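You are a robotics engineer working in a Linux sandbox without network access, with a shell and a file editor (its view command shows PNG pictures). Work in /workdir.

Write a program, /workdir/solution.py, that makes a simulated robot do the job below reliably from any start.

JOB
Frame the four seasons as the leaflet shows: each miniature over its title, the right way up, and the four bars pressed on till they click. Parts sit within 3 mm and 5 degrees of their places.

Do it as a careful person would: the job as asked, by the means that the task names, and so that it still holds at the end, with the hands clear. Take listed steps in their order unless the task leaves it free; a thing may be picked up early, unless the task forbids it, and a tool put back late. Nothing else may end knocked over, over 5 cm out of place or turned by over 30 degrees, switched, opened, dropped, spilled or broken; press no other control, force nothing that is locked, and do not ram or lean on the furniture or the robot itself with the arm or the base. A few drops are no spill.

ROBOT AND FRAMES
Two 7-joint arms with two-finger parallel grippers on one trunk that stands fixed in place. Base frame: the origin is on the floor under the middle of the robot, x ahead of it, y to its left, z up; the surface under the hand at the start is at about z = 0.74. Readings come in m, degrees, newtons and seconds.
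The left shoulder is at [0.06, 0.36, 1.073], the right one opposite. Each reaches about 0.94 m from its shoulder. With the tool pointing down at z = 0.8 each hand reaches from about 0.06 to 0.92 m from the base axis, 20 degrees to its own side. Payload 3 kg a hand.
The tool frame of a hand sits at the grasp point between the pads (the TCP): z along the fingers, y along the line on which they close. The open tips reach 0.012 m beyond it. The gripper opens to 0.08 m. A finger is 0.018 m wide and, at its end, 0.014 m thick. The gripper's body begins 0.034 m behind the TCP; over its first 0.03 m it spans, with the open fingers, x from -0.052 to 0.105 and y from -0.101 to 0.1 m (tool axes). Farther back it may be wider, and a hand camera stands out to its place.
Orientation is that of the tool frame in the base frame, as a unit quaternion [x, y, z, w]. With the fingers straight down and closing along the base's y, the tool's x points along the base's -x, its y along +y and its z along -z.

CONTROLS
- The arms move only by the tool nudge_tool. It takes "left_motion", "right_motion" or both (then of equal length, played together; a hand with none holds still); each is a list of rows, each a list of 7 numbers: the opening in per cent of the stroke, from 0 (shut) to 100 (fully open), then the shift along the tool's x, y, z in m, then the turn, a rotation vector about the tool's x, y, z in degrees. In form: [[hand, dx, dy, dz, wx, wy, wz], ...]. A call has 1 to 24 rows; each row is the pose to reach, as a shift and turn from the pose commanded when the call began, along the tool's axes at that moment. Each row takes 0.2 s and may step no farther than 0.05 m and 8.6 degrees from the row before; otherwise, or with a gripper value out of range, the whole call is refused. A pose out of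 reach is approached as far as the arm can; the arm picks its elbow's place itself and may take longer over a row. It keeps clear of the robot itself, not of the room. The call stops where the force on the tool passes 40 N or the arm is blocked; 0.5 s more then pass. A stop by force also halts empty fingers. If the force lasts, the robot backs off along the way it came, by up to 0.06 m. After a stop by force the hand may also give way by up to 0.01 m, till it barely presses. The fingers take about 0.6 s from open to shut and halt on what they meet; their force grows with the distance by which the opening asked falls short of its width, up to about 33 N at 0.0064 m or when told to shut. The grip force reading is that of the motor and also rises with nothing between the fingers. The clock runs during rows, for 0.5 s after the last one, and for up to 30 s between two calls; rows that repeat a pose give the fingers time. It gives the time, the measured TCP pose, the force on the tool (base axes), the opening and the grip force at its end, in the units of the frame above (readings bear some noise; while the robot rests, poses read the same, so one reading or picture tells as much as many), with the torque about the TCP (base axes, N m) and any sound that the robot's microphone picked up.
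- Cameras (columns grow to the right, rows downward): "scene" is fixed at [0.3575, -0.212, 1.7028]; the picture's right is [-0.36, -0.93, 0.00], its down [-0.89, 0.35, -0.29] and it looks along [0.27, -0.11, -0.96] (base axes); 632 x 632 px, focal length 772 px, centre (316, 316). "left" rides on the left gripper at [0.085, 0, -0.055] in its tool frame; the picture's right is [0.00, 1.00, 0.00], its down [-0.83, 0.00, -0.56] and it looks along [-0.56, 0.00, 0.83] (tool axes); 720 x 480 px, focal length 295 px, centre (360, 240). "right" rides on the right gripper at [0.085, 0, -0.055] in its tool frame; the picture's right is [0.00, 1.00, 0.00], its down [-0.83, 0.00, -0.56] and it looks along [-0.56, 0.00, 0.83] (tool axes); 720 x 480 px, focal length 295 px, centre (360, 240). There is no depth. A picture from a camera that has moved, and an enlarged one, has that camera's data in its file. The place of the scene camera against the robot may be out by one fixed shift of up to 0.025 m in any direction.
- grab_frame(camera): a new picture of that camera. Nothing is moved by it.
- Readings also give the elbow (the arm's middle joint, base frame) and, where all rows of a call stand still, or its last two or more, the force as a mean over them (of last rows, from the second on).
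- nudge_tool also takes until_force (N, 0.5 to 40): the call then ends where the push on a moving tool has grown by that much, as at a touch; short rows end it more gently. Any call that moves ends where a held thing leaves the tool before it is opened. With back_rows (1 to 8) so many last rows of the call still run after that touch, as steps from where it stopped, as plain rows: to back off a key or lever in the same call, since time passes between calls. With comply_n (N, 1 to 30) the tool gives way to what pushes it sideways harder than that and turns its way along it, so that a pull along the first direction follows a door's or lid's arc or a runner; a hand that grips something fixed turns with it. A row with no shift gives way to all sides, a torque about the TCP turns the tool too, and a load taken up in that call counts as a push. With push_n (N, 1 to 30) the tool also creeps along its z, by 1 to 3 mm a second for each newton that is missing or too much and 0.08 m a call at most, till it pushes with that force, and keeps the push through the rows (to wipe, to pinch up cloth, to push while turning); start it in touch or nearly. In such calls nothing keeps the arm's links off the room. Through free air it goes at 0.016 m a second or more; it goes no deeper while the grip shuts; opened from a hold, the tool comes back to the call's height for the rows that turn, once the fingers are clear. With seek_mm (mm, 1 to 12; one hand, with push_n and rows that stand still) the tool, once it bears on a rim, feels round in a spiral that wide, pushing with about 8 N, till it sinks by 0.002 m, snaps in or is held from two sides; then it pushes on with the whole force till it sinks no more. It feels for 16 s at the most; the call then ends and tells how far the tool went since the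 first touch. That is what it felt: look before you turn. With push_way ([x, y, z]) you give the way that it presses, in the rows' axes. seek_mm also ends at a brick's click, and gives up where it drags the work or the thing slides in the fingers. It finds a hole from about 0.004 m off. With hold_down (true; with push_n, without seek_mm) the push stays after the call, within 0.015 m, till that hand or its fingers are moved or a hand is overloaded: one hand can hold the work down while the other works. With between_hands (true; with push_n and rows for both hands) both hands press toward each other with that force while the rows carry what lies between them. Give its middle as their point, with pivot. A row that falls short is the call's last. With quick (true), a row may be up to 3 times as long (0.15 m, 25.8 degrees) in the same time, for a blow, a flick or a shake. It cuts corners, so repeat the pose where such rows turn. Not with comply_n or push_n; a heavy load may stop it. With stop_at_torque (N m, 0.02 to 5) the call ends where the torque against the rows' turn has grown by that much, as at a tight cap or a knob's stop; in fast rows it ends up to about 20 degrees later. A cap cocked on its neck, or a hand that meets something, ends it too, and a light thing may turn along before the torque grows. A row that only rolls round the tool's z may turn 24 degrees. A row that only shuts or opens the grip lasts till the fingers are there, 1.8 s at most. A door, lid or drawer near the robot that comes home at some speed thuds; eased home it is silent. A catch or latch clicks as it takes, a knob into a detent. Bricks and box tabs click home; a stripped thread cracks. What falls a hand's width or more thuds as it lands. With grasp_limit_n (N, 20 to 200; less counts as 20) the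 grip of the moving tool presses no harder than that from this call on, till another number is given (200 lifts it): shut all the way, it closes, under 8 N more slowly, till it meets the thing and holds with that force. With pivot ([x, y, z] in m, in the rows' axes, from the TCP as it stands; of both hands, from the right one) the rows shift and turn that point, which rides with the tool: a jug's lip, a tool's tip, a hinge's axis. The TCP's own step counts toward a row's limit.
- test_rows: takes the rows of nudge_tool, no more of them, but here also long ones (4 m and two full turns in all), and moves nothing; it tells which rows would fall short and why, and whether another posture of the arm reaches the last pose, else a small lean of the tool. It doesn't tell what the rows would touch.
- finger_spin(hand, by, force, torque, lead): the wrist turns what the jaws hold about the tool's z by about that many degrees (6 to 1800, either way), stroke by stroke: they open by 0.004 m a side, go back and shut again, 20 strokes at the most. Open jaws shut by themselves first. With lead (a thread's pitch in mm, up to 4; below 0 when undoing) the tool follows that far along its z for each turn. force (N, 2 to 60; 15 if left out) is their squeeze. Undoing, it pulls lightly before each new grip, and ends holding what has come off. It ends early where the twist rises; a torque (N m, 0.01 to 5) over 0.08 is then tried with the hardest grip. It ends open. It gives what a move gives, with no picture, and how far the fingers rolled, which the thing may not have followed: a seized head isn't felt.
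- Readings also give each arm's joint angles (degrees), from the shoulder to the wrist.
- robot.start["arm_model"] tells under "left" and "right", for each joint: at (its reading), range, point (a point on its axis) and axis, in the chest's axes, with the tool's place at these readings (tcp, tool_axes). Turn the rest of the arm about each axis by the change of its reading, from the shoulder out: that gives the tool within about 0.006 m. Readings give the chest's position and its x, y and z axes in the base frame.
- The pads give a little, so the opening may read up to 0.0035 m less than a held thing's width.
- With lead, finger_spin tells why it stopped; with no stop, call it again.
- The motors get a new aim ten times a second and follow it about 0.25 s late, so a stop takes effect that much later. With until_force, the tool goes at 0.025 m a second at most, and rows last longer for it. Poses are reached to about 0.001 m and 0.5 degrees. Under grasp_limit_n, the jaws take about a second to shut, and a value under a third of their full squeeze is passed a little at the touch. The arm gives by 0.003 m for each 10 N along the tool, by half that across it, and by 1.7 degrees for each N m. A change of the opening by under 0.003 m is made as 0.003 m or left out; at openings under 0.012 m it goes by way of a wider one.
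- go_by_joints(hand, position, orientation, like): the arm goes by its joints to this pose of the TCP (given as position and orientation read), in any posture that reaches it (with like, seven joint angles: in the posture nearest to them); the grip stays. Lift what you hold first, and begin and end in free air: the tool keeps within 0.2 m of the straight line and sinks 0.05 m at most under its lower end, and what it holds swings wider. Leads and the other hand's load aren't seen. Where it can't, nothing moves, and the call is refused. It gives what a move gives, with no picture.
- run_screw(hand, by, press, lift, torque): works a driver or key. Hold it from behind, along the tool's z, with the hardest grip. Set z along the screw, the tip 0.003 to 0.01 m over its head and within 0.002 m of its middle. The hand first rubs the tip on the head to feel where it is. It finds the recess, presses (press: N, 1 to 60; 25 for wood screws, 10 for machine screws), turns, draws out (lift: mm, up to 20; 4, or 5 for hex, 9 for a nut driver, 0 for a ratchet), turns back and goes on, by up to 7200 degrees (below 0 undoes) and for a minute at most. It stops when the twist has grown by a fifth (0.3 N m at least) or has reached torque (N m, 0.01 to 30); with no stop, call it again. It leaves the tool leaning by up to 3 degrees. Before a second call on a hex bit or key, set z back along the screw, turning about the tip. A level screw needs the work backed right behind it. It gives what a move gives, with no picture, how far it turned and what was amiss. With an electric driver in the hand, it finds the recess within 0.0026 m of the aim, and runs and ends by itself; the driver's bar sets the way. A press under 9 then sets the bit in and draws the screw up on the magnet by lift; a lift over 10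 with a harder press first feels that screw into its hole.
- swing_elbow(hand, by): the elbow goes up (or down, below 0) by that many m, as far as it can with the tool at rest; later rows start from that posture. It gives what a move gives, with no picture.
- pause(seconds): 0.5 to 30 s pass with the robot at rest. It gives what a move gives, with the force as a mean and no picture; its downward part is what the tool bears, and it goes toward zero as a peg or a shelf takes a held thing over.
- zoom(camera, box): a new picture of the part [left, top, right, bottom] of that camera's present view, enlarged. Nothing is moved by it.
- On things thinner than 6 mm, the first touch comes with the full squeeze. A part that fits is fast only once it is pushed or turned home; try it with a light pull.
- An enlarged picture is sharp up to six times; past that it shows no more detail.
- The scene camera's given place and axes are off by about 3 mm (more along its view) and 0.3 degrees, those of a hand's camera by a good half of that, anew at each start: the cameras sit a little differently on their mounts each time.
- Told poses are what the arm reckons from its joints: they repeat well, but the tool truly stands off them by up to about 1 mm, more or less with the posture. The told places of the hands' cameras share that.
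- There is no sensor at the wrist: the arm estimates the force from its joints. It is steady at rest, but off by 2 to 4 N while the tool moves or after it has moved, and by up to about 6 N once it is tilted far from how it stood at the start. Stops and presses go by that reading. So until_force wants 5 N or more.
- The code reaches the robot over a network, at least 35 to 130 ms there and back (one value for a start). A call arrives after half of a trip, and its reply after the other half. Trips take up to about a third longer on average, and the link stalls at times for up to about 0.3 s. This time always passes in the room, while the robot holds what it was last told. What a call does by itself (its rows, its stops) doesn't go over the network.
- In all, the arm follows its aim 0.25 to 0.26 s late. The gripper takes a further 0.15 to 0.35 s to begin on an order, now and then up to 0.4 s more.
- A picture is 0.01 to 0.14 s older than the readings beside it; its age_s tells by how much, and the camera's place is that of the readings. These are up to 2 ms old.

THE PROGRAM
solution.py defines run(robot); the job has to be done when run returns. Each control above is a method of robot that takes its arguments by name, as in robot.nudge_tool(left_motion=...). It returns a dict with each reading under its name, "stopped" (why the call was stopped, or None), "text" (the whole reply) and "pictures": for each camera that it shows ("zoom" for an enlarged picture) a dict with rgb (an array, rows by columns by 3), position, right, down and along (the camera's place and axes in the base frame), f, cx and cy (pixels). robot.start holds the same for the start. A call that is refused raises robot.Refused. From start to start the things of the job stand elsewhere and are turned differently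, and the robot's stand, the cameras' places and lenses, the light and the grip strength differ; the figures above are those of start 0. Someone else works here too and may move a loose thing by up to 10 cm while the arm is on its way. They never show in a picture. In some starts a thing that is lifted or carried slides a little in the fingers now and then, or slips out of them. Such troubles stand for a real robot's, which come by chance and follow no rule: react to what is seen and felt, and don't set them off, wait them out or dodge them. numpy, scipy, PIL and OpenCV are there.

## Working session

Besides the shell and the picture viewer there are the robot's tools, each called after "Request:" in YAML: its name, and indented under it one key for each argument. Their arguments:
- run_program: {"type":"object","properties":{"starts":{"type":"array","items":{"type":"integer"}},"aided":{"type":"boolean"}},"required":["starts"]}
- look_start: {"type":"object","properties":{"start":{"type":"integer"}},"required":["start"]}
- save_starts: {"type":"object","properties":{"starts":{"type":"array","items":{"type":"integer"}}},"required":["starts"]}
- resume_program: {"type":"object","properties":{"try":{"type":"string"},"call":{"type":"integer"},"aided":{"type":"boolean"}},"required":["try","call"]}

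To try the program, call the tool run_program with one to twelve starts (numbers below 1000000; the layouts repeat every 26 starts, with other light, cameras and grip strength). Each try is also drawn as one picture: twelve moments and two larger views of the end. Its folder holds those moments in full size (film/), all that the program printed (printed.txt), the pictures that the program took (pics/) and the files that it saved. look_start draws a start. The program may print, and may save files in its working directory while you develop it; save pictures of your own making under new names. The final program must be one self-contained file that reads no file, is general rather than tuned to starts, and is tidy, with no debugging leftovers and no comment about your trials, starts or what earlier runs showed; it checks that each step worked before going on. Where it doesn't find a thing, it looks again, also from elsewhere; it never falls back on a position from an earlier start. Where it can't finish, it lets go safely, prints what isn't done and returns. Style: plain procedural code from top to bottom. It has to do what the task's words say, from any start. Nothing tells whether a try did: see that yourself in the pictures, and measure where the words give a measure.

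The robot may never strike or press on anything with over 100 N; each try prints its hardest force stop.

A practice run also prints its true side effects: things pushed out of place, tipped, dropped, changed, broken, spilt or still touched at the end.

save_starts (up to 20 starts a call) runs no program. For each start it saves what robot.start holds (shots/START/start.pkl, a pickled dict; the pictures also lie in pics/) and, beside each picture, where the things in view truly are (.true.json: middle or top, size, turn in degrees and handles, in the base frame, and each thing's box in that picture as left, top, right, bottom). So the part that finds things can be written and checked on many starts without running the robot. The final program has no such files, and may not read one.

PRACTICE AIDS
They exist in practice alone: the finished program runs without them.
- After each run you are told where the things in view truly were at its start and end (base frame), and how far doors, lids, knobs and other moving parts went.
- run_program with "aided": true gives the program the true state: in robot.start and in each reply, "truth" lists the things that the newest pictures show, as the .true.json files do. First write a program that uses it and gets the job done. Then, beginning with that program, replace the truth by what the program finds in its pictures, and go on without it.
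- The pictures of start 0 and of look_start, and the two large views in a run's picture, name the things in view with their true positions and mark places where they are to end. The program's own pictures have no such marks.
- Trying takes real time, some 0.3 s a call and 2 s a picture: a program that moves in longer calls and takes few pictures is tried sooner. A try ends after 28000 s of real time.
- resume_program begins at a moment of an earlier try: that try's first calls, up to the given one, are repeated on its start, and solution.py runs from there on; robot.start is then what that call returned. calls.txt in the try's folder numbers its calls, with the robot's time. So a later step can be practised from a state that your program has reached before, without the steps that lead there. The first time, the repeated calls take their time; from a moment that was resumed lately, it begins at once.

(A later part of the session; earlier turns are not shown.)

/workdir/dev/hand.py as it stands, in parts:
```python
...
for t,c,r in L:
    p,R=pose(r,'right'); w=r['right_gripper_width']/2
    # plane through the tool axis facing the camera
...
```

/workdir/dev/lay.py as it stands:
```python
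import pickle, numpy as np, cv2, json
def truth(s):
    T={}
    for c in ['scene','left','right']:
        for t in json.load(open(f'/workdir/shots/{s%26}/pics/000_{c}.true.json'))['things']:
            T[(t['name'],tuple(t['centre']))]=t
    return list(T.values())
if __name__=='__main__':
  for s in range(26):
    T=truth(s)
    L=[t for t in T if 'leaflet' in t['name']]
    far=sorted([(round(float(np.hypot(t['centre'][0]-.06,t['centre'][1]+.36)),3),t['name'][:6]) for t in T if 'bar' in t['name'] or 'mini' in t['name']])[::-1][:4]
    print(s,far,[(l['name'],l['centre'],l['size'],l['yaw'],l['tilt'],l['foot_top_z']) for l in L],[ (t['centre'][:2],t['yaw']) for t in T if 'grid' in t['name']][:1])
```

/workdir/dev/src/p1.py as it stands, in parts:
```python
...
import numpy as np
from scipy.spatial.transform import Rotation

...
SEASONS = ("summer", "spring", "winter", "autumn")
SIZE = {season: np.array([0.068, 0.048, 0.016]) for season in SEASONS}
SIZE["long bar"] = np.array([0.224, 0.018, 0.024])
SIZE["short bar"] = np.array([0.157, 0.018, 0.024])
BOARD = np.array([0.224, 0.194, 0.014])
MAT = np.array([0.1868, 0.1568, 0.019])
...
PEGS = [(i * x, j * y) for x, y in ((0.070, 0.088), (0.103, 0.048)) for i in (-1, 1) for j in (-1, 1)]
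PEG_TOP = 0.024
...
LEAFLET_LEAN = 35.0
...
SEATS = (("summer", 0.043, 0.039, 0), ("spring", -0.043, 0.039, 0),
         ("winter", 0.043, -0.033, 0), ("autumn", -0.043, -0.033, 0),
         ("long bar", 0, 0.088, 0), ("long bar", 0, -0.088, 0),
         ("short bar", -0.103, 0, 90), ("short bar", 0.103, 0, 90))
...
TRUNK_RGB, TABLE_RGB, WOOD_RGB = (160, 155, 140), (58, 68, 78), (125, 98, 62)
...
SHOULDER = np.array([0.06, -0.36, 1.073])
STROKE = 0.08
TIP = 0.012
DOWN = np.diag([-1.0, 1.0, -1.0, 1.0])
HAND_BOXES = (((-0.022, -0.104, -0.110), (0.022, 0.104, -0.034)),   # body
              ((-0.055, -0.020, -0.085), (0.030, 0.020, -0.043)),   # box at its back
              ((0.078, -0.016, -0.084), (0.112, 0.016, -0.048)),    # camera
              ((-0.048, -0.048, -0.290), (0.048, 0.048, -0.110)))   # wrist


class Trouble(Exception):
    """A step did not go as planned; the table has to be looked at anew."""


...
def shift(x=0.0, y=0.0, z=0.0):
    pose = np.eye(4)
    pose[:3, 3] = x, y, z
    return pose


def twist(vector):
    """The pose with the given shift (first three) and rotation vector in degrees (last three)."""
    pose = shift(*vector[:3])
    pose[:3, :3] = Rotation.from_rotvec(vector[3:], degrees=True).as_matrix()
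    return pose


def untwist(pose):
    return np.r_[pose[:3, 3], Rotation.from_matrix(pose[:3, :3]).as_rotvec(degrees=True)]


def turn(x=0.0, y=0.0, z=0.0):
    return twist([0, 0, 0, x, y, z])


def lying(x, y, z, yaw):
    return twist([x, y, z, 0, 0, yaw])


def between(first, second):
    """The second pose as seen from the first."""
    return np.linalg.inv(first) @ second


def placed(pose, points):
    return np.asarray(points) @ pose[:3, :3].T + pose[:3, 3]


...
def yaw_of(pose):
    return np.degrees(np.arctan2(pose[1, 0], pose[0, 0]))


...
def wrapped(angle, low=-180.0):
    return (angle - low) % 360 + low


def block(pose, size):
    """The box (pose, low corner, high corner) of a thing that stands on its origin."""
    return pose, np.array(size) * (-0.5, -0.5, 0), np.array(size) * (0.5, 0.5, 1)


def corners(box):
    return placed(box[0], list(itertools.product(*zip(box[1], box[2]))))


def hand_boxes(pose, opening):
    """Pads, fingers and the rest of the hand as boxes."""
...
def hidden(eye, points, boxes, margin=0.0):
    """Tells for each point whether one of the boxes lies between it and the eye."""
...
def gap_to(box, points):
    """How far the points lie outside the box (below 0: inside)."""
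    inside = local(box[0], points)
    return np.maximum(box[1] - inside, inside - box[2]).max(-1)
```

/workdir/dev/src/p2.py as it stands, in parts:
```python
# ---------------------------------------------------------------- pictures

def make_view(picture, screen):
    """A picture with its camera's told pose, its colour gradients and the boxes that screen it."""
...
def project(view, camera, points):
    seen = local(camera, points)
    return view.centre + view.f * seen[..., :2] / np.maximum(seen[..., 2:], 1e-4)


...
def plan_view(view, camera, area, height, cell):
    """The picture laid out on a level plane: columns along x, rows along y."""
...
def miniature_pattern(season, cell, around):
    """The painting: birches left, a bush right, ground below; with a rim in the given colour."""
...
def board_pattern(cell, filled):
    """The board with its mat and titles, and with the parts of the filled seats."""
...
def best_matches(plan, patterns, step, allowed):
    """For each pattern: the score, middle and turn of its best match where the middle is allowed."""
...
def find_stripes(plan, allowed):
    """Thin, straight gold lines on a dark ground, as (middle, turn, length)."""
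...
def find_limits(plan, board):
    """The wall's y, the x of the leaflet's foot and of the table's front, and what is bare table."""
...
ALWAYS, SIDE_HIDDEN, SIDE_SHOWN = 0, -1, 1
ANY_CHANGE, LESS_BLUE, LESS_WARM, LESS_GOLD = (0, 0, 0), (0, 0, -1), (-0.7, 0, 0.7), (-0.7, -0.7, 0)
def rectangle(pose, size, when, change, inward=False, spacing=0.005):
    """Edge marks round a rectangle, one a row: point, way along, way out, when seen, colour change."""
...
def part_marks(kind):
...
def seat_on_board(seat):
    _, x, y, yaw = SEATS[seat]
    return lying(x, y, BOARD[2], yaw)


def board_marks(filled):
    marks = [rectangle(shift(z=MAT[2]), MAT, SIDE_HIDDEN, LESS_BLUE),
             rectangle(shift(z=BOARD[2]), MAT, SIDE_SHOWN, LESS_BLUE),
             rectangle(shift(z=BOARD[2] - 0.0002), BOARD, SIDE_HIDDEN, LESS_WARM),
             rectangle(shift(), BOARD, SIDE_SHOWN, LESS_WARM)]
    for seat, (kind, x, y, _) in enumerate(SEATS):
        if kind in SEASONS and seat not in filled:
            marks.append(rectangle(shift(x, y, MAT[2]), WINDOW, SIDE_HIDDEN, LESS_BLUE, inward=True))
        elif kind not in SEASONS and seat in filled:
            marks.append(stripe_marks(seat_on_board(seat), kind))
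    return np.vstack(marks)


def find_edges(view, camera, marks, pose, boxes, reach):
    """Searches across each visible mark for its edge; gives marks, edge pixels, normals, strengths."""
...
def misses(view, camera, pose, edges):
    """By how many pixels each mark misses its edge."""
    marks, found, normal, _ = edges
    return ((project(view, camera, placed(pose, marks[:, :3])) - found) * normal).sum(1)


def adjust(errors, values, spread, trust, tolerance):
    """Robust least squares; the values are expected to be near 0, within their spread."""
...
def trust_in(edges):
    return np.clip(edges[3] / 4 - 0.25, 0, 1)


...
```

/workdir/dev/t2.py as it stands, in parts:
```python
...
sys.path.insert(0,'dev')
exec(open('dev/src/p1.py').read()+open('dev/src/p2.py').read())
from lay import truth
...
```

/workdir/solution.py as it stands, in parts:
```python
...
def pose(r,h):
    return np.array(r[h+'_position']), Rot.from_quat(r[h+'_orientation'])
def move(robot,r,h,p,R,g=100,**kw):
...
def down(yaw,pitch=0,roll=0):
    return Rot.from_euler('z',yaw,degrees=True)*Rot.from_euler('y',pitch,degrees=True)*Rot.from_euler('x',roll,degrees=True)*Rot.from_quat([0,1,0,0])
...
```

View /workdir/dev/a.png

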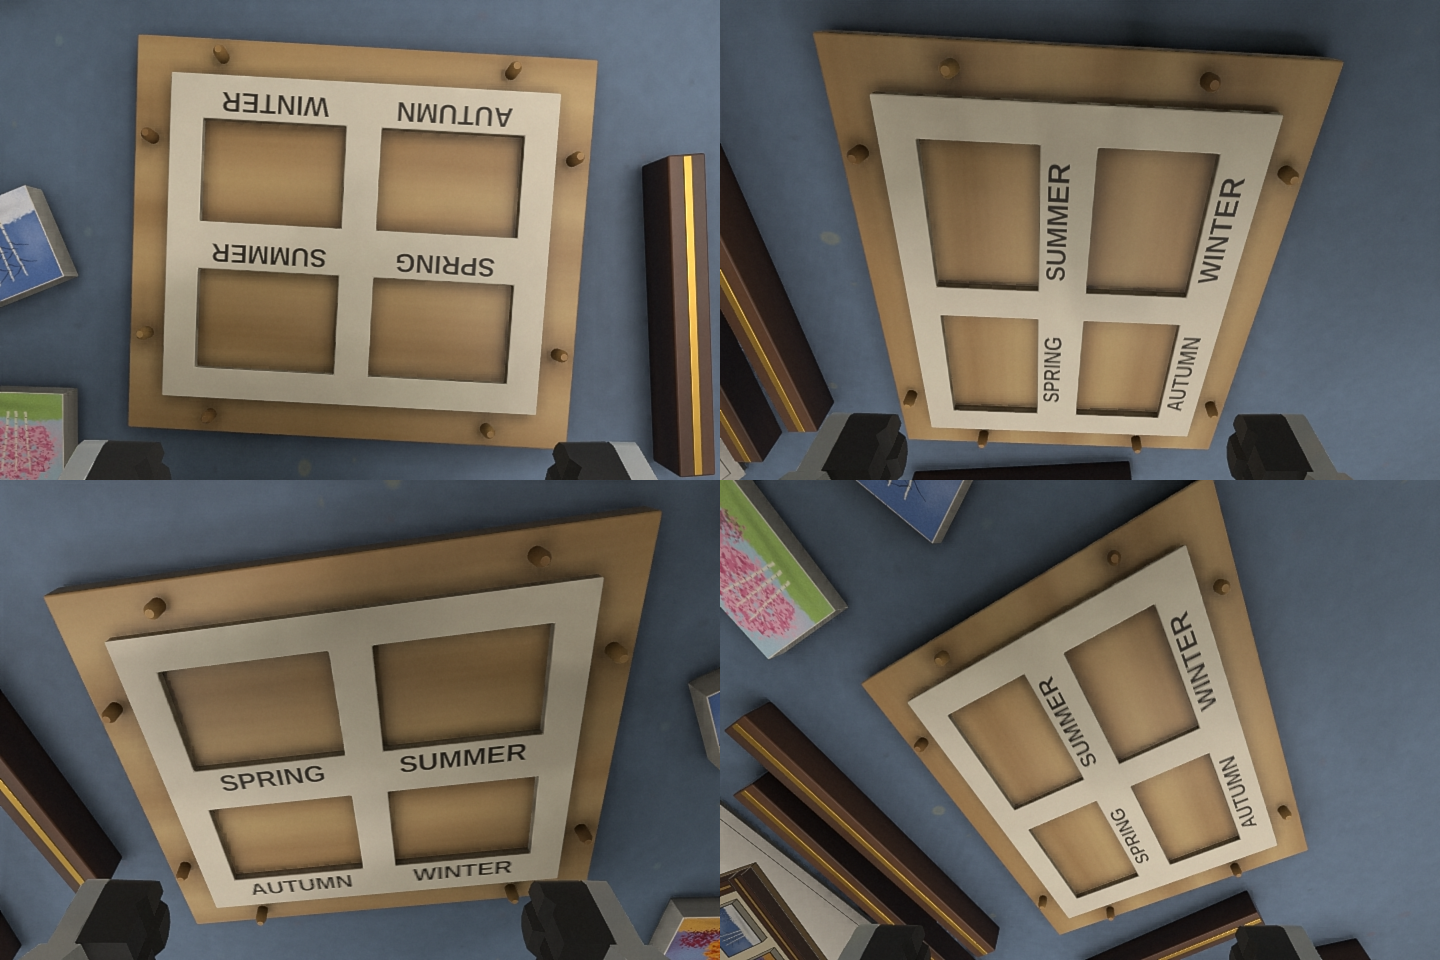

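```bash
cd /workdir && python - <<'E'
s=open('dev/src/p2.py').read()
s=s.replace("""             rectangle(shift(z=BOARD[2]), MAT, SIDE_SHOWN, LESS_BLUE),
             rectangle(shift(z=BOARD[2] - 0.0002), BOARD, SIDE_HIDDEN, LESS_WARM),
             rectangle(shift(), BOARD, SIDE_SHOWN, LESS_WARM)]""","""             rectangle(shift(z=BOARD[2] - 0.0002), BOARD, SIDE_HIDDEN, LESS_WARM)]""")
open('dev/src/p2.py','w').write(s)
s=open('dev/src/p1.py').read()
s=s.replace("""STROKE = 0.08
""","""REACH = 0.708
YAW_RANGE = (-95, 195)
CAMERA = np.array([0.085, 0.0, -0.055])
STROKE = 0.08
""")
s=s.replace('''class Trouble(''','''# ---------------------------------------------------------------- the work place

TABLE_HEIGHT = 0.74
AREA = (0.24, 1.02, -0.70, 0.20)
CLUTTER_HEIGHT = 0.056
LEFT_REST = (0.40, 0.35, 1.08, 0, 0, 0)
OVERVIEWS = ((0.62, -0.24, 1.24, 0, 15, 0), (0.52, -0.20, 1.24, 0, 15, 0),
             (0.66, -0.30, 1.20, 0, 8, 0), (0.62, -0.12, 1.22, 20, 12, 0))
OVERVIEW_BOX = (105, 0, 615, 340)
TURNING_SPOT = (0.50, -0.22)


class Trouble(''')
s=s.replace("((-0.048, -0.048, -0.290), (0.048, 0.048, -0.110)))   # wrist\n\n\n","((-0.048, -0.048, -0.290), (0.048, 0.048, -0.110)))   # wrist\n\n")
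open('dev/src/p1.py','w').write(s)
E
cat > dev/src/p3.py <<'E'
# ---------------------------------------------------------------- room for the hand

def hand_pose(stance):
    """The hand's pose for a stance: x, y, z, then yaw, pitch and roll from straight down."""
    pose = shift(*stance[:3])
    pose[:3, :3] = Rotation.from_euler("ZYX", stance[3:], degrees=True).as_matrix()
    return pose @ DOWN


def bearing(point):
    return np.degrees(np.arctan2(point[1] - SHOULDER[1], point[0] - SHOULDER[0]))


def stance_of(pose):
    yaw, pitch, roll = Rotation.from_matrix((pose @ DOWN)[:3, :3]).as_euler("ZYX", degrees=True)
    return np.r_[pose[:3, 3], wrapped(yaw, bearing(pose[:3, 3]) + np.mean(YAW_RANGE) - 180), pitch, roll]


def wrist_of(pose):
    axis = pose[:3, 2]
    flange = pose[:3, 3] - 0.207 * axis
    inward = np.cross(axis, np.cross(SHOULDER - flange, axis))
    return flange + 0.088 * inward / np.linalg.norm(inward)


def in_reach(pose):
    yaw = stance_of(pose)[3] - bearing(pose[:3, 3])
    return np.linalg.norm(wrist_of(pose) - SHOULDER) < REACH and YAW_RANGE[0] < yaw < YAW_RANGE[1]


def skin(box, face):
    """The box's corners and a grid of points on one of its level faces (1: low z, 2: high z)."""
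    pose, low, high = box
    xs, ys = (np.linspace(low[k], high[k], int((high[k] - low[k]) / 0.008) + 2) for k in (0, 1))
    return np.vstack([corners(box), placed(pose, list(itertools.product(xs, ys, [box[face][2]])))])


def hand_skin(opening):
    return np.vstack([skin(box, 2) for box in hand_boxes(np.eye(4), opening)])


def seat_pose(world, seat):
    return world.board @ seat_on_board(seat)


def seated_boxes(world):
    return [block(seat_pose(world, seat), SIZE[SEATS[seat][0]]) for seat in world.filled]


def loose_boxes(world, apart_from=None):
    return [block(part.pose, SIZE[part.kind]) for part in world.loose if part is not apart_from]


def board_boxes(world):
    pegs = [block(world.board @ shift(x, y), (0.006, 0.006, PEG_TOP)) for x, y in PEGS]
    return [block(world.board, BOARD), block(world.board, MAT)] + pegs + seated_boxes(world)


def room(world, pose, points, boxes):
    """The least gap of points that ride on the hand from table, wall, leaflet and the boxes."""
    points = placed(pose, points)
    x, y, height = (points - (0, 0, world.table)).T
    lean = np.radians(LEAFLET_LEAN)
    gaps = [height.min(), y.min() - world.wall - 0.006, wrist_of(pose)[1] - world.wall - 0.11,
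            ((world.foot - x) * np.cos(lean) + height * np.sin(lean)).min()]
    low = points[height < 0.065]
    return min(gaps + [gap_to(box, low).min() for box in boxes if len(low)])


def clutter_gap(world, points):
    """The least gap of the points from things that are no part of the kit."""
    aside = world.clutter.query(points[:, :2], distance_upper_bound=0.05)[0]
    return min(np.maximum(aside, points[:, 2] - world.table - CLUTTER_HEIGHT).min(), 0.05)


# ---------------------------------------------------------------- moving

def pose_in(reply, hand):
    pose = shift(*reply[hand + "_position"])
    pose[:3, :3] = Rotation.from_quat(reply[hand + "_orientation"]).as_matrix()
    return pose


def rows_for(start, poses, opening):
    return [[100 * opening / STROKE, *untwist(between(start, pose)).tolist()] for pose in poses]


def send(world, poses, **options):
    """Moves the right hand through the poses and takes note of the readings."""
    reply = world.robot.nudge_tool(right_motion=rows_for(world.hand, poses, world.opening), **options)
    world.hand, world.width = pose_in(reply, "right"), reply["right_gripper_width"]
    return reply


def sweep(stances, step):
    """Poses along straight legs between the stances, easing in and out of each leg."""
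    poses = []
    for start, end in zip(stances, stances[1:]):
        change = np.subtract(end, start)
        count = max(np.linalg.norm(change[:3]) / step, np.linalg.norm(change[3:]) / 6.8)
        if count > 0.005:
            speeds = np.r_[0.5, np.ones(int(count)), 0.5]
            poses += [hand_pose(start + change * share) for share in np.cumsum(speeds) / speeds.sum()]
    return poses


def follow(world, stances, step):
    """Moves through the stances and comes to rest; nothing is meant to be touched on the way."""
    poses = sweep(stances, step) + [hand_pose(stances[-1])] * 3
    for first in range(0, len(poses), 24):
        stopped = send(world, poses[first:first + 24])["stopped"]
        if stopped:
            raise Trouble(f"a move was stopped: {stopped}")
    if np.linalg.norm(world.hand[:3, 3] - stances[-1][:3]) > 0.008:
        raise Trouble("the hand fell short of its place")


def move(world, goal, step=0.01):
    follow(world, [stance_of(world.hand), stance_of(goal)], step)


def touch(world, goal, force=7):
    """Goes slowly straight to the goal or until the hand meets something; tells whether it did."""
    poses = sweep([stance_of(world.hand), stance_of(goal)], 0.002)[-22:]
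    return bool(send(world, poses + [goal] * 2, until_force=force)["stopped"])


def set_opening(world, opening):
    world.opening = min(opening, STROKE)
    send(world, [world.hand] * 4)


def travel(world, goal):
    """Takes the hand, and what it holds, to the goal by the lowest route that keeps clear."""
    start, end = stance_of(world.hand), stance_of(goal)
    points, boxes = hand_skin(world.width), loose_boxes(world, world.held)
    if world.board is not None:
        boxes += board_boxes(world)
    heights = (0.10, 0.16)
    if world.held:
        points = np.vstack([points, skin(block(world.grip, SIZE[world.held.kind]), 1)])
        heights = (0.037, 0.046, 0.066, 0.10)
    drop = max(pose[2, 3] - placed(pose, points)[:, 2].min() for pose in (world.hand, goal))
    routes = []
    for height in heights:
        first, last = (np.r_[s[:2], max(s[2], world.table + height + drop), s[3:]] for s in (start, end))
        legs = [[first, last]]
        for spot in (first[:2], last[:2], (first[:2] + last[:2]) / 2, TURNING_SPOT):
            yaws = np.clip([first[3], last[3]], *(bearing(spot) + np.array(YAW_RANGE)))
            legs.append([first, *(np.r_[spot, s[2], yaw, s[4:]] for s, yaw in zip((first, last), yaws)), last])
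        for leg in legs:
            poses = sweep(leg, 0.02) + [hand_pose(last)]
            gaps = np.array([min(room(world, pose, points, boxes), clutter_gap(world, placed(pose, points)))
                             for pose in poses])
            short = max(np.linalg.norm(wrist_of(pose) - SHOULDER) for pose in poses) - REACH
            cost = 40 * np.maximum(0.006 - gaps, 0).sum() + 100 * max(short, 0)
            routes.append((cost + 3 * height + 0.001 * len(poses), leg))
            if cost == 0:
                break
        if cost == 0:
            break
    leg = min(routes, key=lambda route: route[0])[1]
    follow(world, [start, *leg, end], 0.025 if world.held else 0.04)


def park_left_hand(robot):
    start = pose_in(robot.start, "left")
    poses = sweep([np.r_[start[:3, 3], 0, 0, 0], np.array(LEFT_REST)], 0.04)
    robot.nudge_tool(left_motion=rows_for(start, poses, STROKE))


# ---------------------------------------------------------------- looking

def look(world, box=None):
    """A picture from the right hand, with the corrected pose of its camera."""
    if box is None:
        picture = world.robot.grab_frame(camera="right")["pictures"]["right"]
    else:
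        picture = world.robot.zoom(camera="right", box=[int(value) for value in box])["pictures"]["zoom"]
    view = make_view(picture, [])
    world.hand = view.told @ np.linalg.inv(world.lens)
    view.screen, view.camera = hand_boxes(world.hand, world.width), view.told @ world.mount
    return view


def look_at(world, box):
    """An enlarged picture of the box."""
    pixels = project(world.frame, world.hand @ world.lens @ world.mount, corners(box))
    size = np.array(world.frame.rgb.shape[1::-1])
    low = np.clip(pixels.min(0) - 25, 0, size - (180, 120))
    return look(world, [*low, *np.clip(pixels.max(0) + 25, low + (180, 120), size)])


def viewpoint(target, distance, yaw, pitch):
    """The hand's pose from which its camera has the target in the clear part of the picture."""
    pose = hand_pose([0, 0, 0, bearing(target) + yaw, pitch, 0])
    pose[:3, 3] = target - pose[:3, :3] @ (CAMERA + distance * np.array([-0.375, 0, 0.927]))
    return pose


def fit_board(world, view, guess, reach, slack=0.001):
    boxes = seated_boxes(world) + loose_boxes(world, world.held)
    if world.held:
        boxes.append(block(world.hand @ world.grip, SIZE[world.held.kind] + (0.004, 0.002, 0)))
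    boxes = [(pose, low, high - (0, 0, 0.0015)) for pose, low, high in boxes]
    return fit(view, view.camera, board_marks(world.filled), guess, (0.01, 0.01, slack, 0.2, 0.2, 3), boxes, reach)


def find_board(world, view):
    plan = plan_view(view, view.camera, AREA, world.table + MAT[2], 0.003)
    score, middle, yaw = best_matches(plan, {"board": board_pattern(0.003, world.filled)}, 4, plan.seen)["board"]
    world.board = lying(*middle[:2], world.table, yaw)
    pose, quality = fit_board(world, view, world.board, 0.006)
    if score < 0.55 or quality < 0.6:
        raise Trouble("the backboard is not in sight")
    world.board = lying(*pose[:2, 3], world.table, yaw_of(pose))


def find_parts(world, view):
    """The parts of the kit that are not yet in their seats."""
    def allowed(plan):
        return plan.seen & (plan.points[..., 0] < world.foot) & (plan.points[..., 1] > world.wall)

    guesses = []
    wanted = [kind for seat, (kind, *_) in enumerate(SEATS) if seat not in world.filled]
    patterns = {kind: miniature_pattern(kind, 0.0025, TABLE_RGB) for kind in SEASONS if kind in wanted}
    if patterns:
        plan = plan_view(view, view.camera, AREA, world.table + SIZE[SEASONS[0]][2], 0.0025)
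        matches = best_matches(plan, patterns, 8, allowed(plan))
        guesses += [(kind, middle, yaw) for kind, (score, middle, yaw) in matches.items() if score > 0.7]
    plan = plan_view(view, view.camera, AREA, world.table + SIZE["long bar"][2], 0.001)
    free = allowed(plan)
    free[free] = ~hidden(view.camera[:3, 3], plan.points[free], seated_boxes(world), 0.002)
    for middle, yaw, length in find_stripes(plan, free):
        guesses += [(kind, middle, yaw) for kind in ("long bar", "short bar") if abs(SIZE[kind][0] - length) < 0.013]
    parts = []
    for kind, middle, yaw in guesses:
        pose, quality = fit(view, view.camera, part_marks(kind), lying(*middle[:2], world.table, yaw),
                            (0.01, 0.01, 0.001, 0.2, 0.2, 5), [], 0.004 if kind in SEASONS else 0.002)
        if quality > 0.45:
            parts.append(Record(kind=kind, pose=lying(*pose[:2, 3], world.table, yaw_of(pose))))
    return parts


def survey(world, overview):
    """Finds the board, the loose parts, the limits of the table and what else stands on it."""
    set_opening(world, STROKE)
    travel(world, hand_pose(overview))
    view = look(world, OVERVIEW_BOX)
    world.loose = []
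    find_board(world, view)
    plan = plan_view(view, view.camera, AREA, world.table, 0.002)
    world.wall, world.foot, world.front, bare = find_limits(plan, world.board)
    world.loose = find_parts(world, view)
    points = plan.points[~bare & plan.seen]
    points = points[(points[:, 0] > world.front + 0.01) & (points[:, 0] < world.foot - 0.01)
                    & (points[:, 1] > world.wall + 0.01)]
    known = hidden(view.camera[:3, 3], points, board_boxes(world) + loose_boxes(world), 0.008)
    world.clutter = cKDTree(points[~known, :2])


def calibrate(world):
    """Finds how the camera truly sits on the hand, and the table's height, from views of the board."""
    views, edges, boxes = [], [], loose_boxes(world)
    for yaw, pitch in ((-75, 15), (0, 15), (0, -15), (80, 20), (100, -10), (175, 20)):
        pose = viewpoint(world.board[:3, 3], 0.27, yaw, pitch)
        if in_reach(pose) and room(world, pose, hand_skin(STROKE), []) > 0.01:
            travel(world, pose)
            view = look_at(world, block(world.board, BOARD))
            seen, quality = fit(view, view.camera, board_marks([]), world.board, (0.01, 0.01, 0.01, 1, 1, 2),
                                boxes, 0.008)
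            if quality > 0.7:
                views.append(view)
                edges.append(find_edges(view, view.camera, board_marks([]), seen, boxes, 0.0007))
    if len(views) < 4:
        raise Trouble("too few good views of the backboard")

    def errors(values):
        mount, board = twist(values[:6]), world.board @ twist(values[6:])
        return np.concatenate([misses(view, view.told @ mount, board, found) for view, found in zip(views, edges)])

    values = np.zeros(12)
    spread = np.array([0.005, 0.005, 0.005, 0.3, 0.3, 0.3, 0.01, 0.01, 0.0002, 0.01, 0.01, 2])
    for tolerance in (30, 3):
        values = adjust(errors, values, spread, np.concatenate([trust_in(found) for found in edges]), tolerance)
    if np.quantile(abs(errors(values)), 0.85) > 2.5:
        raise Trouble("the views of the backboard do not agree")
    world.mount, world.table = twist(values[:6]), world.table + values[8]
    world.calibrated = True


E
cat > dev/src/p4.py <<'E'
# ---------------------------------------------------------------- choosing a grip

def make_grasp(kind, side, along, pitch, roll):
    """The hand's pose in the part's frame, the width between the pads and the opening before."""
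    length, width, height = SIZE[kind]
    depth = 0.009 if kind in SEASONS else 0.0105 if roll else 0.008
    pose = turn(z=side) @ shift(-along, 0, height - depth / 2) @ turn(y=pitch) @ turn(x=roll)
    span = length if side % 180 else width
    opening = min(span + 0.011 + depth * abs(np.sin(np.radians(roll))), STROKE)
    return Record(pose=pose @ DOWN @ shift(z=depth / 2 - TIP), span=span, opening=opening,
                  cost=abs(pitch) + 2 * abs(roll) + 10 * bool(side % 180))


def upright_grasps(kind):
    """Grips that can set the part into its seat, with its near end in the camera's view."""
    shifts = {"long bar": (-0.032, -0.045), "short bar": (0, -0.015, -0.03)}.get(kind, (0,))
    return [make_grasp(kind, side, -along, 0, 0) for along in shifts for side in (0, 180)]


def leaning_grasps(kind):
    if kind in SEASONS:
        choices = itertools.product((0, 90, 180, 270), (0, -0.01, 0.01), range(-40, 41, 10), (0, -6, 6))
    else:
        choices = itertools.product((0, 180), (0, -0.025, 0.025, -0.05, 0.05), range(-30, 31, 10), range(-24, 25, 6))
    return [make_grasp(kind, *choice) for choice in choices]


def grasp_room(world, part, pose, grasp, boxes):
    """The room that the hand has for this grip on the part at this pose, and for its approach."""
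    poses = [pose @ grasp.pose, pose @ grasp.pose @ shift(z=-APPROACH)]
    if not all(in_reach(hand) for hand in poses):
        return -1.0
    return min(room(world, hand, hand_skin(grasp.opening), boxes) for hand in poses)


def direct_grasp(world, part, pose, seat):
    """The best upright grip that works both at this pose and at the seat, if there is one."""
    others = loose_boxes(world, part)
    rated = []
    for order, grasp in enumerate(upright_grasps(part.kind)):
        gap = min(grasp_room(world, part, pose, grasp, others + board_boxes(world)),
                  grasp_room(world, part, seat_pose(world, seat), grasp, others))
        if gap > 0.002:
            crowding = clutter_gap(world, placed(pose @ grasp.pose, hand_skin(grasp.opening)))
            rated.append((min(gap, 0.006) + 0.2 * min(crowding, 0.01) - 0.0002 * (order // 2), grasp))
    return max(rated, key=lambda rating: rating[0])[1] if rated else None


def free_places(world, part):
    """Places on the bare table for the part, the nearest first."""
    places = []
    boxes = loose_boxes(world, part) + [block(world.board, MAT * (0, 0, 1) + BOARD * (1, 1, 0))]
    outline = skin(block(np.eye(4), SIZE[part.kind]), 1)
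    for x, y, spin in itertools.product(np.arange(world.front + 0.03, world.foot - 0.07, 0.025),
                                        np.arange(world.wall + 0.13, 0.1, 0.03), range(-180, 180, 45)):
        pose = lying(x, y, world.table, yaw_of(part.pose) + spin)
        points = placed(pose, outline)
        if points[:, 0].min() > world.front and all(gap_to(box, points).min() > 0.02 for box in boxes):
            if clutter_gap(world, points) > 0.03:
                places.append((np.linalg.norm(pose[:2, 3] - part.pose[:2, 3]) + abs(spin) / 1500, pose))
    return [pose for _, pose in sorted(places, key=lambda place: place[0])]


def detour(world, part, seat):
    """A grip that can take the part, and a free place from which an upright grip will do."""
    boxes = loose_boxes(world, part) + board_boxes(world)
    rated = []
    for grasp in leaning_grasps(part.kind):
        gap = grasp_room(world, part, part.pose, grasp, boxes)
        if gap > 0.001:
            offset = np.linalg.norm((grasp.pose @ shift(z=TIP))[:2, 3])
            rated.append((grasp.cost + 400 * offset - 8000 * min(gap, 0.005), grasp))
    places = free_places(world, part)
    for _, grasp in sorted(rated, key=lambda rating: rating[0])[:12]:
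        needed = min(grasp_room(world, part, part.pose, grasp, boxes), 0.003) - 0.0005
        for place in places:
            if grasp_room(world, part, place, grasp, boxes) > needed and direct_grasp(world, part, place, seat):
                return grasp, place
    raise Trouble(f"no way to take hold of the {part.kind}")


# ---------------------------------------------------------------- taking and setting down

def measure_loose(world, part):
    view = look_at(world, block(part.pose, SIZE[part.kind]))
    pose, quality = fit(view, view.camera, part_marks(part.kind), part.pose, (0.01, 0.01, 0.001, 0.3, 0.3, 4),
                        loose_boxes(world, part) + seated_boxes(world), 0.004)
    if quality < 0.55:
        raise Trouble(f"the {part.kind} is no longer where it was")
    part.pose = lying(*pose[:2, 3], part.pose[2, 3], yaw_of(pose))


def check_grip(world, grasp):
    if not -0.005 < world.width - grasp.span < 0.006:
        raise Trouble(f"the {world.held.kind} is not between the fingers")


def measure_grip(world, grasp):
    """Finds how the held part sits in the hand; the pads fix its side faces."""
    check_grip(world, grasp)
    kind = world.held.kind
    view = look_at(world, block(world.hand @ world.grip, SIZE[kind]))
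    spread = (0.005, 0.001, 0.003, 0.3, 3, 0.5) if grasp.cost == 0 else (0.005, 0.005, 0.003, 8, 8, 3)
    pose, quality = fit(view, view.camera, part_marks(kind), world.hand @ world.grip, spread, [], 0.004)
    if quality < 0.55:
        raise Trouble(f"the {kind} has shifted in the fingers")
    world.grip = between(world.hand, pose)


def pick(world, part, grasp):
    set_opening(world, grasp.opening)
    travel(world, part.pose @ grasp.pose @ shift(z=-APPROACH))
    measure_loose(world, part)
    move(world, part.pose @ grasp.pose @ shift(z=-0.016))
    if touch(world, part.pose @ grasp.pose):
        raise Trouble(f"the fingers met something at the {part.kind}")
    set_opening(world, 0)
    world.held, world.grip = part, between(world.hand, part.pose)
    check_grip(world, grasp)
    move(world, shift(z=0.012) @ world.hand, 0.005)
    measure_grip(world, grasp)


def let_go(world, play):
    """Opens the fingers a little and draws the hand back along them."""
    set_opening(world, world.width + play)
    world.held = None
    move(world, world.hand @ shift(z=-APPROACH))


def set_aside(world, grasp, place):
    def hand_for(height):
        return shift(z=height) @ place @ np.linalg.inv(world.grip)

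    travel(world, hand_for(0.012))
    measure_grip(world, grasp)
    move(world, hand_for(0.006))
    touch(world, hand_for(-0.002), 5)
    part = world.held
    part.pose = place
    let_go(world, 0.012)


# ---------------------------------------------------------------- seating

def seat_error(world, seat, pose):
    """The part's pose as seen from its seat; a bar may lie either way round."""
    error = between(seat_pose(world, seat), pose)
    if SEATS[seat][0] not in SEASONS and error[0, 0] < 0:
        error = error @ turn(z=180)
    return untwist(error)


def measure_board(world):
    view = look(world)
    pose, quality = fit_board(world, view, world.board, 0.004)
    if quality < 0.7:
        raise Trouble("the backboard is no longer where it was")
    world.board = pose
    return view


def insert(world, grasp, seat, spin):
    def hand_for(height):
        return seat_pose(world, seat) @ shift(z=height) @ turn(z=spin) @ np.linalg.inv(world.grip)

    kind = world.held.kind
    travel(world, hand_for(0.030))
    measure_board(world)
    measure_grip(world, grasp)
    for height in (0.020, 0.014):
        move(world, hand_for(height), 0.002)
    measure_board(world)
    measure_grip(world, grasp)
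    for height in (0.011, 0.008, 0.006):
        move(world, hand_for(height), 0.001)
        print('ERR', seat_error(world, seat, world.hand @ world.grip) * (1e3, 1e3, 1e3, 1, 1, 1))
    touch(world, hand_for(-0.003))
    print('ERR', seat_error(world, seat, world.hand @ world.grip) * (1e3, 1e3, 1e3, 1, 1, 1))
    if kind not in SEASONS:
        print(send(world, [world.hand] * 10, push_n=26)["text"])
        print('ERR', seat_error(world, seat, world.hand @ world.grip) * (1e3, 1e3, 1e3, 1, 1, 1))
    part = world.held
    let_go(world, 0.006)
    part.pose = seat_pose(world, seat)
    view = measure_board(world)
    pose, quality = fit(view, view.camera, part_marks(kind), part.pose, (0.003, 0.003, 0.003, 1, 1, 2),
                        seated_boxes(world), 0.003)
    print('SEATED', quality, seat_error(world, seat, pose) * (1e3, 1e3, 1e3, 1, 1, 1))
    world.loose = [other for other in world.loose if other is not part]
    world.filled.append(seat)


def fill(world, seat):
    kind = SEATS[seat][0]
    parts = sorted((part for part in world.loose if part.kind == kind),
                   key=lambda part: np.linalg.norm(part.pose[:2, 3] - world.board[:2, 3]))
    if not parts:
        raise Trouble(f"no {kind} is in sight")
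    for part, spin in itertools.product(parts, (0,) if kind in SEASONS else (0, 180)):
        grasp = direct_grasp(world, part, part.pose @ turn(z=spin), seat)
        if grasp:
            part.pose = part.pose @ turn(z=spin)
            pick(world, part, grasp)
            insert(world, grasp, seat, 0)
            return
    grasp, place = detour(world, parts[0], seat)
    pick(world, parts[0], grasp)
    set_aside(world, grasp, place)


def run(robot):
    hand, frame = pose_in(robot.start, "right"), make_view(robot.start["pictures"]["right"], [])
    world = Record(robot=robot, hand=hand, width=STROKE, opening=STROKE, held=None, grip=None,
                   frame=frame, lens=between(hand, frame.told), mount=np.eye(4), calibrated=False,
                   table=TABLE_HEIGHT, wall=AREA[2], foot=AREA[1], front=AREA[0], clutter=cKDTree(np.zeros((0, 2))),
                   board=None, filled=[], loose=[])
    park_left_hand(robot)
    survey(world, OVERVIEWS[0])
    calibrate(world)
    for _ in range(14):
        if len(world.filled) == len(SEATS):
            break
        survey(world, OVERVIEWS[0])
        fill(world, len(world.filled))
    travel(world, hand_pose(OVERVIEWS[0]))
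E
cat > dev/src/dbg.py <<'E'


# ---- debug tail
import time as _t
np.set_printoptions(precision=2, suppress=True, linewidth=160)
_fit, _send, _look, _N, _W = fit, send, look, [0, 0], []
def fit(view, camera, marks, guess, spread, boxes, reach):
    import sys
    pose, q = _fit(view, camera, marks, guess, spread, boxes, reach)
    who = sys._getframe(1).f_code.co_name
    d = untwist(between(guess, pose)) * (1e3, 1e3, 1e3, 1, 1, 1)
    e = find_edges(view, camera, marks, pose, boxes, 0.0007)
    if who != 'find_parts' or q < 0.7: print(f'  fit {who} pic{_N[1]} q={q:.2f} n={len(e[0])} d={d}')
    _N.append((_N[1], who, camera, pose, guess))
    return pose, q
def send(world, poses, **options):
    r = _send(world, poses, **options); _N[0] += 1
    if not _W: _W.append(world)
    snd = [l for l in r['text'].split('\n') if not l.startswith(('left', 'right', 'chest', 'time'))]
    if r['stopped'] or snd: print(f"  t={r['time_s']} stopped={r['stopped']} {snd} F={r['right_ft_force']} w={world.width}")
    return r
_P = []
def look(world, box=None):
    v = _look(world, box); _N[1] += 1
    cv2.imwrite(f'v{_N[1]:03d}.jpg', v.rgb[..., ::-1].astype('u1'), [1, 95])
    _P.append(dict(told=v.told, camera=v.camera, f=v.f, centre=v.centre, hand=world.hand, width=world.width, board=world.board, grip=world.grip,
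                   held=world.held and world.held.kind, filled=list(world.filled), loose=[(p.kind, p.pose) for p in world.loose], table=world.table))
    return v
def _wrap(name, show):
    f = globals()[name]
    def g(*a, **k):
        t = _t.process_time()
        try: r = f(*a, **k)
        except Trouble as e: print(f'{name} TROUBLE {e}'); raise
        print(f'{name} [{_t.process_time() - t:.1f}s]', show(r, *a)); return r
    globals()[name] = g
_p = lambda P: f'({P[0,3]:.3f},{P[1,3]:.3f},{P[2,3]:.4f},{yaw_of(P):.0f})'
_wrap('survey', lambda r, w, *a: f'board {_p(w.board)} wall {w.wall:.3f} foot {w.foot:.3f} front {w.front:.3f} clutter {w.clutter.n} ' + ' '.join(p.kind[:3] + _p(p.pose) for p in w.loose))
_wrap('calibrate', lambda r, w: f'mount {untwist(w.mount) * (1e3, 1e3, 1e3, 1, 1, 1)} table {w.table:.4f}')
_wrap('detour', lambda r, w, *a: f'{untwist(r[0].pose @ DOWN) * (1e3, 1e3, 1e3, 1, 1, 1)} place {_p(r[1])}')
_wrap('pick', lambda r, w, p, g: f'{p.kind} w={w.width} stance {stance_of(w.hand)} grip {untwist(w.grip @ g.pose) * (1e3, 1e3, 1e3, 1, 1, 1)}')
_run = run
def run(robot):
    import pickle, traceback
    try: _run(robot)
    except Exception: traceback.print_exc(); print(traceback.format_exc()[-700:])
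    pickle.dump((_P, _N[2:]), open('P.pkl', 'wb'))
    print('END filled', _W[0].filled, 'cpu', round(_t.process_time()))
E
cat > dev/build.sh <<'E'
#!/bin/sh
cd /workdir/dev/src
if [ "$1" = final ]; then cat p1.py p2.py p3.py p4.py > ../../solution.py; else cat p1.py p2.py p3.py p4.py dbg.py > ../../solution.py; fi
python -m py_compile ../../solution.py && wc -l ../../solution.py
E
chmod +x dev/build.sh
python - <<'E'
s=open('/workdir/dev/src/p1.py').read()
s=s.replace("from scipy.spatial.transform","from scipy.spatial import cKDTree\nfrom scipy.spatial.transform")
s=s.replace("TIP = 0.012\n","TIP = 0.012\nAPPROACH = 0.04\n")
open('/workdir/dev/src/p1.py','w').write(s)
E
dev/build.sh
cat > dev/t3.py <<'E'
import sys,time
sys.path.insert(0,'dev')
exec(''.join(open(f'dev/src/p{k}.py').read() for k in (1,2,3,4)))
from lay import truth
np.set_printoptions(precision=1,suppress=True)
def make(s):
    T=truth(s); w=Record(table=.74,filled=[],loose=[],held=None); cl=[]
    for t in T:
        n=t['name']; P=lying(*t['centre'][:2],.74,t['yaw'])
        if 'backboard' in n: w.board=P
        elif 'mini' in n: w.loose.append(Record(kind=n.split()[0],pose=P))
        elif 'long' in n: w.loose.append(Record(kind='long bar',pose=P))
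        elif 'short' in n: w.loose.append(Record(kind='short bar',pose=P@turn(z=90)))
        elif 'grid' in n:
            gx,gy=t['centre'][:2]; cl+=[(gx+r*np.cos(a),gy+r*np.sin(a)) for r in (0,.01,.022) for a in np.arange(0,6.3,.2)]
    cl=np.array(cl); gx=cl[:,0].mean(); gy=cl[:,1].mean()
    w.clutter=cKDTree(cl); return w,T
if __name__=='__main__':
  for s in map(int,sys.argv[1:]):
    w,T=make(s); print(s,len(w.loose),[t['centre'][:2] for t in T if 'grid' in t['name']],max(p.pose[0,3] for p in w.loose),min(p.pose[1,3] for p in w.loose))
E
python dev/t3.py $(seq 0 25)
```

```text
1015 ../../solution.py
0 8 [[0.565, 0.062], [0.653, 0.062], [0.741, 0.062]] 0.8 -0.513
1 8 [[0.565, 0.062], [0.653, 0.062], [0.741, 0.062]] 0.789 -0.516
2 8 [[0.665, 0.062], [0.753, 0.062]] 0.904 -0.52
3 8 [[0.615, 0.112], [0.703, 0.112], [0.791, 0.112]] 0.838 -0.474
4 8 [[0.615, 0.112], [0.703, 0.112]] 0.849 -0.477
5 8 [[0.615, 0.112], [0.703, 0.112], [0.791, 0.112]] 0.853 -0.444
6 8 [[0.615, 0.112], [0.703, 0.112], [0.791, 0.112]] 0.853 -0.474
7 8 [[0.665, 0.062], [0.753, 0.062], [0.841, 0.062]] 0.86 -0.508
8 8 [[0.565, 0.012], [0.653, 0.012], [0.741, 0.012]] 0.792 -0.533
9 8 [[0.665, 0.112], [0.753, 0.112]] 0.896 -0.448
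10 8 [[0.615, 0.112], [0.703, 0.112], [0.791, 0.112]] 0.836 -0.413
11 8 [[0.703, 0.112], [0.615, 0.112], [0.791, 0.112]] 0.853 -0.431
12 8 [[0.565, 0.112], [0.653, 0.112], [0.741, 0.112]] 0.803 -0.393
13 8 [[0.665, 0.112], [0.753, 0.112], [0.841, 0.112]] 0.876 -0.468
14 8 [[0.665, 0.112], [0.753, 0.112], [0.841, 0.112]] 0.904 -0.474
15 8 [[0.565, 0.112], [0.653, 0.112], [0.741, 0.112]] 0.804 -0.481
16 8 [[0.615, 0.062], [0.703, 0.062], [0.791, 0.062]] 0.853 -0.502
17 8 [[0.615, 0.112], [0.703, 0.112]] 0.828 -0.48
18 8 [[0.703, 0.112], [0.615, 0.112], [0.791, 0.112]] 0.853 -0.41
19 8 [[0.653, 0.112], [0.565, 0.112], [0.741, 0.112]] 0.808 -0.407
20 8 [[0.703, 0.112], [0.615, 0.112], [0.791, 0.112]] 0.829 -0.427
21 8 [[0.615, 0.112], [0.703, 0.112], [0.791, 0.112]] 0.847 -0.477
22 8 [[0.665, 0.112], [0.753, 0.112]] 0.893 -0.466
23 8 [[0.665, 0.112], [0.753, 0.112], [0.841, 0.112]] 0.909 -0.429
24 8 [[0.615, 0.112], [0.703, 0.112], [0.791, 0.112]] 0.852 -0.472
25 8 [[0.565, 0.112], [0.653, 0.112], [0.741, 0.112]] 0.803 -0.475
```

```bash
cd /workdir && python - <<'E'
s=open('dev/src/p4.py').read()
s=s.replace('''{"long bar": (-0.032, -0.045), "short bar": (0, -0.015, -0.03)}''','''{"long bar": (0.032, 0.045), "short bar": (0, 0.015, 0.03)}''').replace("make_grasp(kind, side, -along, 0, 0)","make_grasp(kind, side, along, 0, 0)")
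open('dev/src/p4.py','w').write(s)
s=open('dev/t3.py').read()
s=s[:s.index("if __name__")].replace("w.clutter=cKDTree(cl);","g=np.array([t['centre'][:2] for t in T if 'grid' in t['name']]).min(0); w.foot=g[0]+.273; w.wall=g[1]-.647; w.front=.345; w.clutter=cKDTree(cl);")
s+='''if __name__=='__main__':
  for s in map(int,sys.argv[1:]):
    w,T=make(s); o=f'{s}: '; t0=time.time()
    for seat,(kind,*_) in enumerate(SEATS):
        parts=sorted((p for p in w.loose if p.kind==kind),key=lambda p:np.linalg.norm(p.pose[:2,3]-w.board[:2,3]))
        for part,spin in itertools.product(parts,(0,) if kind in SEASONS else (0,180)):
            if direct_grasp(w,part,part.pose@turn(z=spin),seat): break
        else:
            part=parts[0]
            try:
                g,pl=detour(w,part,seat); gap=grasp_room(w,part,part.pose,g,loose_boxes(w,part)+board_boxes(w))
                e=Rotation.from_matrix((g.pose@DOWN)[:3,:3]).as_euler('ZYX',degrees=True)
                o+=f' [{seat} {kind[:4]} {np.round(e).astype(int)} al {(g.pose@shift(z=TIP))[0,3]*1e3:.0f} gap {gap*1e3:.1f} mv {np.linalg.norm(pl[:2,3]-part.pose[:2,3]):.2f}/{wrapped(yaw_of(pl)-yaw_of(part.pose)):.0f}]'
            except Trouble as e: o+=f' [{seat} {kind} FAIL]'
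        w.loose=[p for p in w.loose if p is not part]; w.filled.append(seat)
    print(o,f'{time.time()-t0:.0f}s',flush=True)
'''
open('dev/t3.py','w').write(s)
E
export OMP_NUM_THREADS=1; (python dev/t3.py $(seq 0 12) > /tmp/a.txt 2>&1 &) ; python dev/t3.py $(seq 13 25) > /tmp/b.txt 2>&1; sleep 5; cat /tmp/a.txt /tmp/b.txt
```

```text
0:  [0 summ [-90 -10   0] al -0 gap 5.5 mv 0.23/90] [4 long [180   0   0] al -50 gap 2.6 mv 0.01/0] [5 long bar FAIL] 2s
1:  [3 autu [180 -10   0] al 9 gap 5.5 mv 0.06/0] [5 long [ 0 10 -6] al 49 gap 5.1 mv 0.12/0] 1s
2:  [0 summ [-90 -10   0] al 0 gap 5.5 mv 0.33/0] [5 long [180   0 -24] al 0 gap 1.5 mv 0.05/-45] 1s
3:  [0 summ [180 -10   6] al 9 gap 1.0 mv 0.28/0] [2 wint [90 40  0] al 0 gap 2.3 mv 0.07/0] [4 long [180   0   0] al 0 gap 2.7 mv 0.03/0] [5 long [180   0 -12] al 0 gap 7.5 mv 0.05/0] 2s
4:  [0 summ [-90   0   0] al 0 gap 1.8 mv 0.17/0] [2 winter FAIL] [3 autu [90  0  0] al 0 gap 6.2 mv 0.03/0] [5 long [180   0 -18] al 0 gap 4.4 mv 0.05/45] 3s
5:  [0 summ [180 -10   0] al -1 gap 4.5 mv 0.04/0] [1 spri [-90   0   0] al 0 gap 7.0 mv 0.03/0] [2 wint [180  10   0] al -9 gap 5.5 mv 0.03/0] [5 long bar FAIL] 3s
6:  [0 summ [-90   0   0] al 0 gap 7.0 mv 0.04/0] [1 spri [-90 -20   0] al 0 gap 1.3 mv 0.10/90] [2 wint [0 0 0] al 0 gap 7.0 mv 0.02/-45] [5 long bar FAIL] 3s
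7:  [0 summ [ 90 -10   0] al 0 gap 5.5 mv 0.14/0] [1 spri [180 -10   0] al -1 gap 5.5 mv 0.04/0] [2 wint [-90  20   0] al 0 gap 4.2 mv 0.04/0] 2s
8:  [0 summ [180 -10   6] al -1 gap 1.0 mv 0.29/-45] [1 spri [0 0 0] al 10 gap 5.0 mv 0.01/0] [5 long [  0 -10   6] al -49 gap 3.5 mv 0.18/0] 2s
9:  [0 summer FAIL] [1 spri [0 0 0] al 0 gap 7.0 mv 0.02/45] [2 wint [0 0 0] al 10 gap 7.0 mv 0.01/0] [5 long bar FAIL] 2s
10:  [0 summ [-90   0   0] al 0 gap 7.0 mv 0.29/0] [5 long [180   0 -12] al 0 gap 3.1 mv 0.21/0] 1s
11:  [0 summ [-90   0   0] al 0 gap 7.0 mv 0.10/-90] [1 spri [0 0 0] al -10 gap 7.0 mv 0.03/0] [5 long bar FAIL] 2s
12:  [0 summ [-90   0   0] al 0 gap 7.0 mv 0.38/0] [4 long [180   0   0] al 0 gap 2.3 mv 0.01/0] [5 long [180   0 -18] al -25 gap 4.4 mv 0.12/0] 2s
13:  [0 summ [90  0  0] al 0 gap 7.0 mv 0.08/0] [1 spring FAIL] [2 wint [0 0 0] al 10 gap 5.8 mv 0.02/45] [4 long [180   0 -12] al -25 gap 4.0 mv 0.09/0] [5 long [180   0 -12] al 25 gap 7.5 mv 0.08/0] 3s
14:  [0 summer FAIL] [2 wint [-90 -20   0] al -0 gap 4.2 mv 0.07/0] [3 autu [ 0 30  0] al 8 gap 2.7 mv 0.06/0] [5 long [ 0  0 12] al 25 gap 7.5 mv 0.06/0] 2s
15:  [0 summ [ 90 -10   0] al -0 gap 3.7 mv 0.23/0] [1 spring FAIL] [5 long [180   0 -18] al 0 gap 4.4 mv 0.09/0] 2s
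16:  [1 spri [180  30   0] al 2 gap 3.1 mv 0.05/0] [2 wint [  0 -10   0] al 1 gap 5.5 mv 0.08/0] [5 long [180   0 -18] al 0 gap 4.4 mv 0.15/0] 2s
17:  [1 spri [  0 -20   0] al 2 gap 4.2 mv 0.08/45] [5 long [180   0  -6] al 0 gap 7.6 mv 0.03/0] 1s
18:  [0 summ [-90   0   0] al 0 gap 5.5 mv 0.29/0] [1 spri [0 0 0] al 0 gap 7.0 mv 0.01/45] [5 long [180   0 -18] al -25 gap 3.8 mv 0.13/0] 2s
19:  [0 summ [-90   0   0] al 0 gap 7.0 mv 0.32/0] [5 long [180   0 -18] al 0 gap 4.4 mv 0.12/0] 1s
20:  [0 summ [180 -10   0] al -1 gap 4.3 mv 0.37/0] [1 spri [180  10   0] al -9 gap 5.5 mv 0.02/0] [5 long [180   0  -6] al 0 gap 6.3 mv 0.03/0] 2s
21:  [1 spri [  0 -20   0] al 2 gap 4.2 mv 0.07/0] [5 long [180   0 -18] al 0 gap 4.4 mv 0.13/0] 1s
22:  [0 summ [-90  40   0] al -0 gap 2.3 mv 0.11/0] [4 long [180   0  -6] al 25 gap 1.6 mv 0.03/0] [5 long [180   0 -24] al 50 gap 1.5 mv 0.15/0] 1s
23:  [1 spring FAIL] [2 wint [ 0 10  0] al 9 gap 5.5 mv 0.02/0] [3 autu [-90   0   0] al 0 gap 7.0 mv 0.03/0] [4 long [ 0  0 12] al 0 gap 7.0 mv 0.17/0] [5 long [180   0 -24] al 50 gap 1.5 mv 0.13/0] 3s
24:  [0 summ [  0 -20   0] al 2 gap 4.2 mv 0.23/0] [5 long bar FAIL] 1s
25:  [1 spri [ 90 -10   0] al -0 gap 4.5 mv 0.12/0] [2 wint [0 0 0] al 0 gap 7.0 mv 0.02/45] [5 long bar FAIL] 2s
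```

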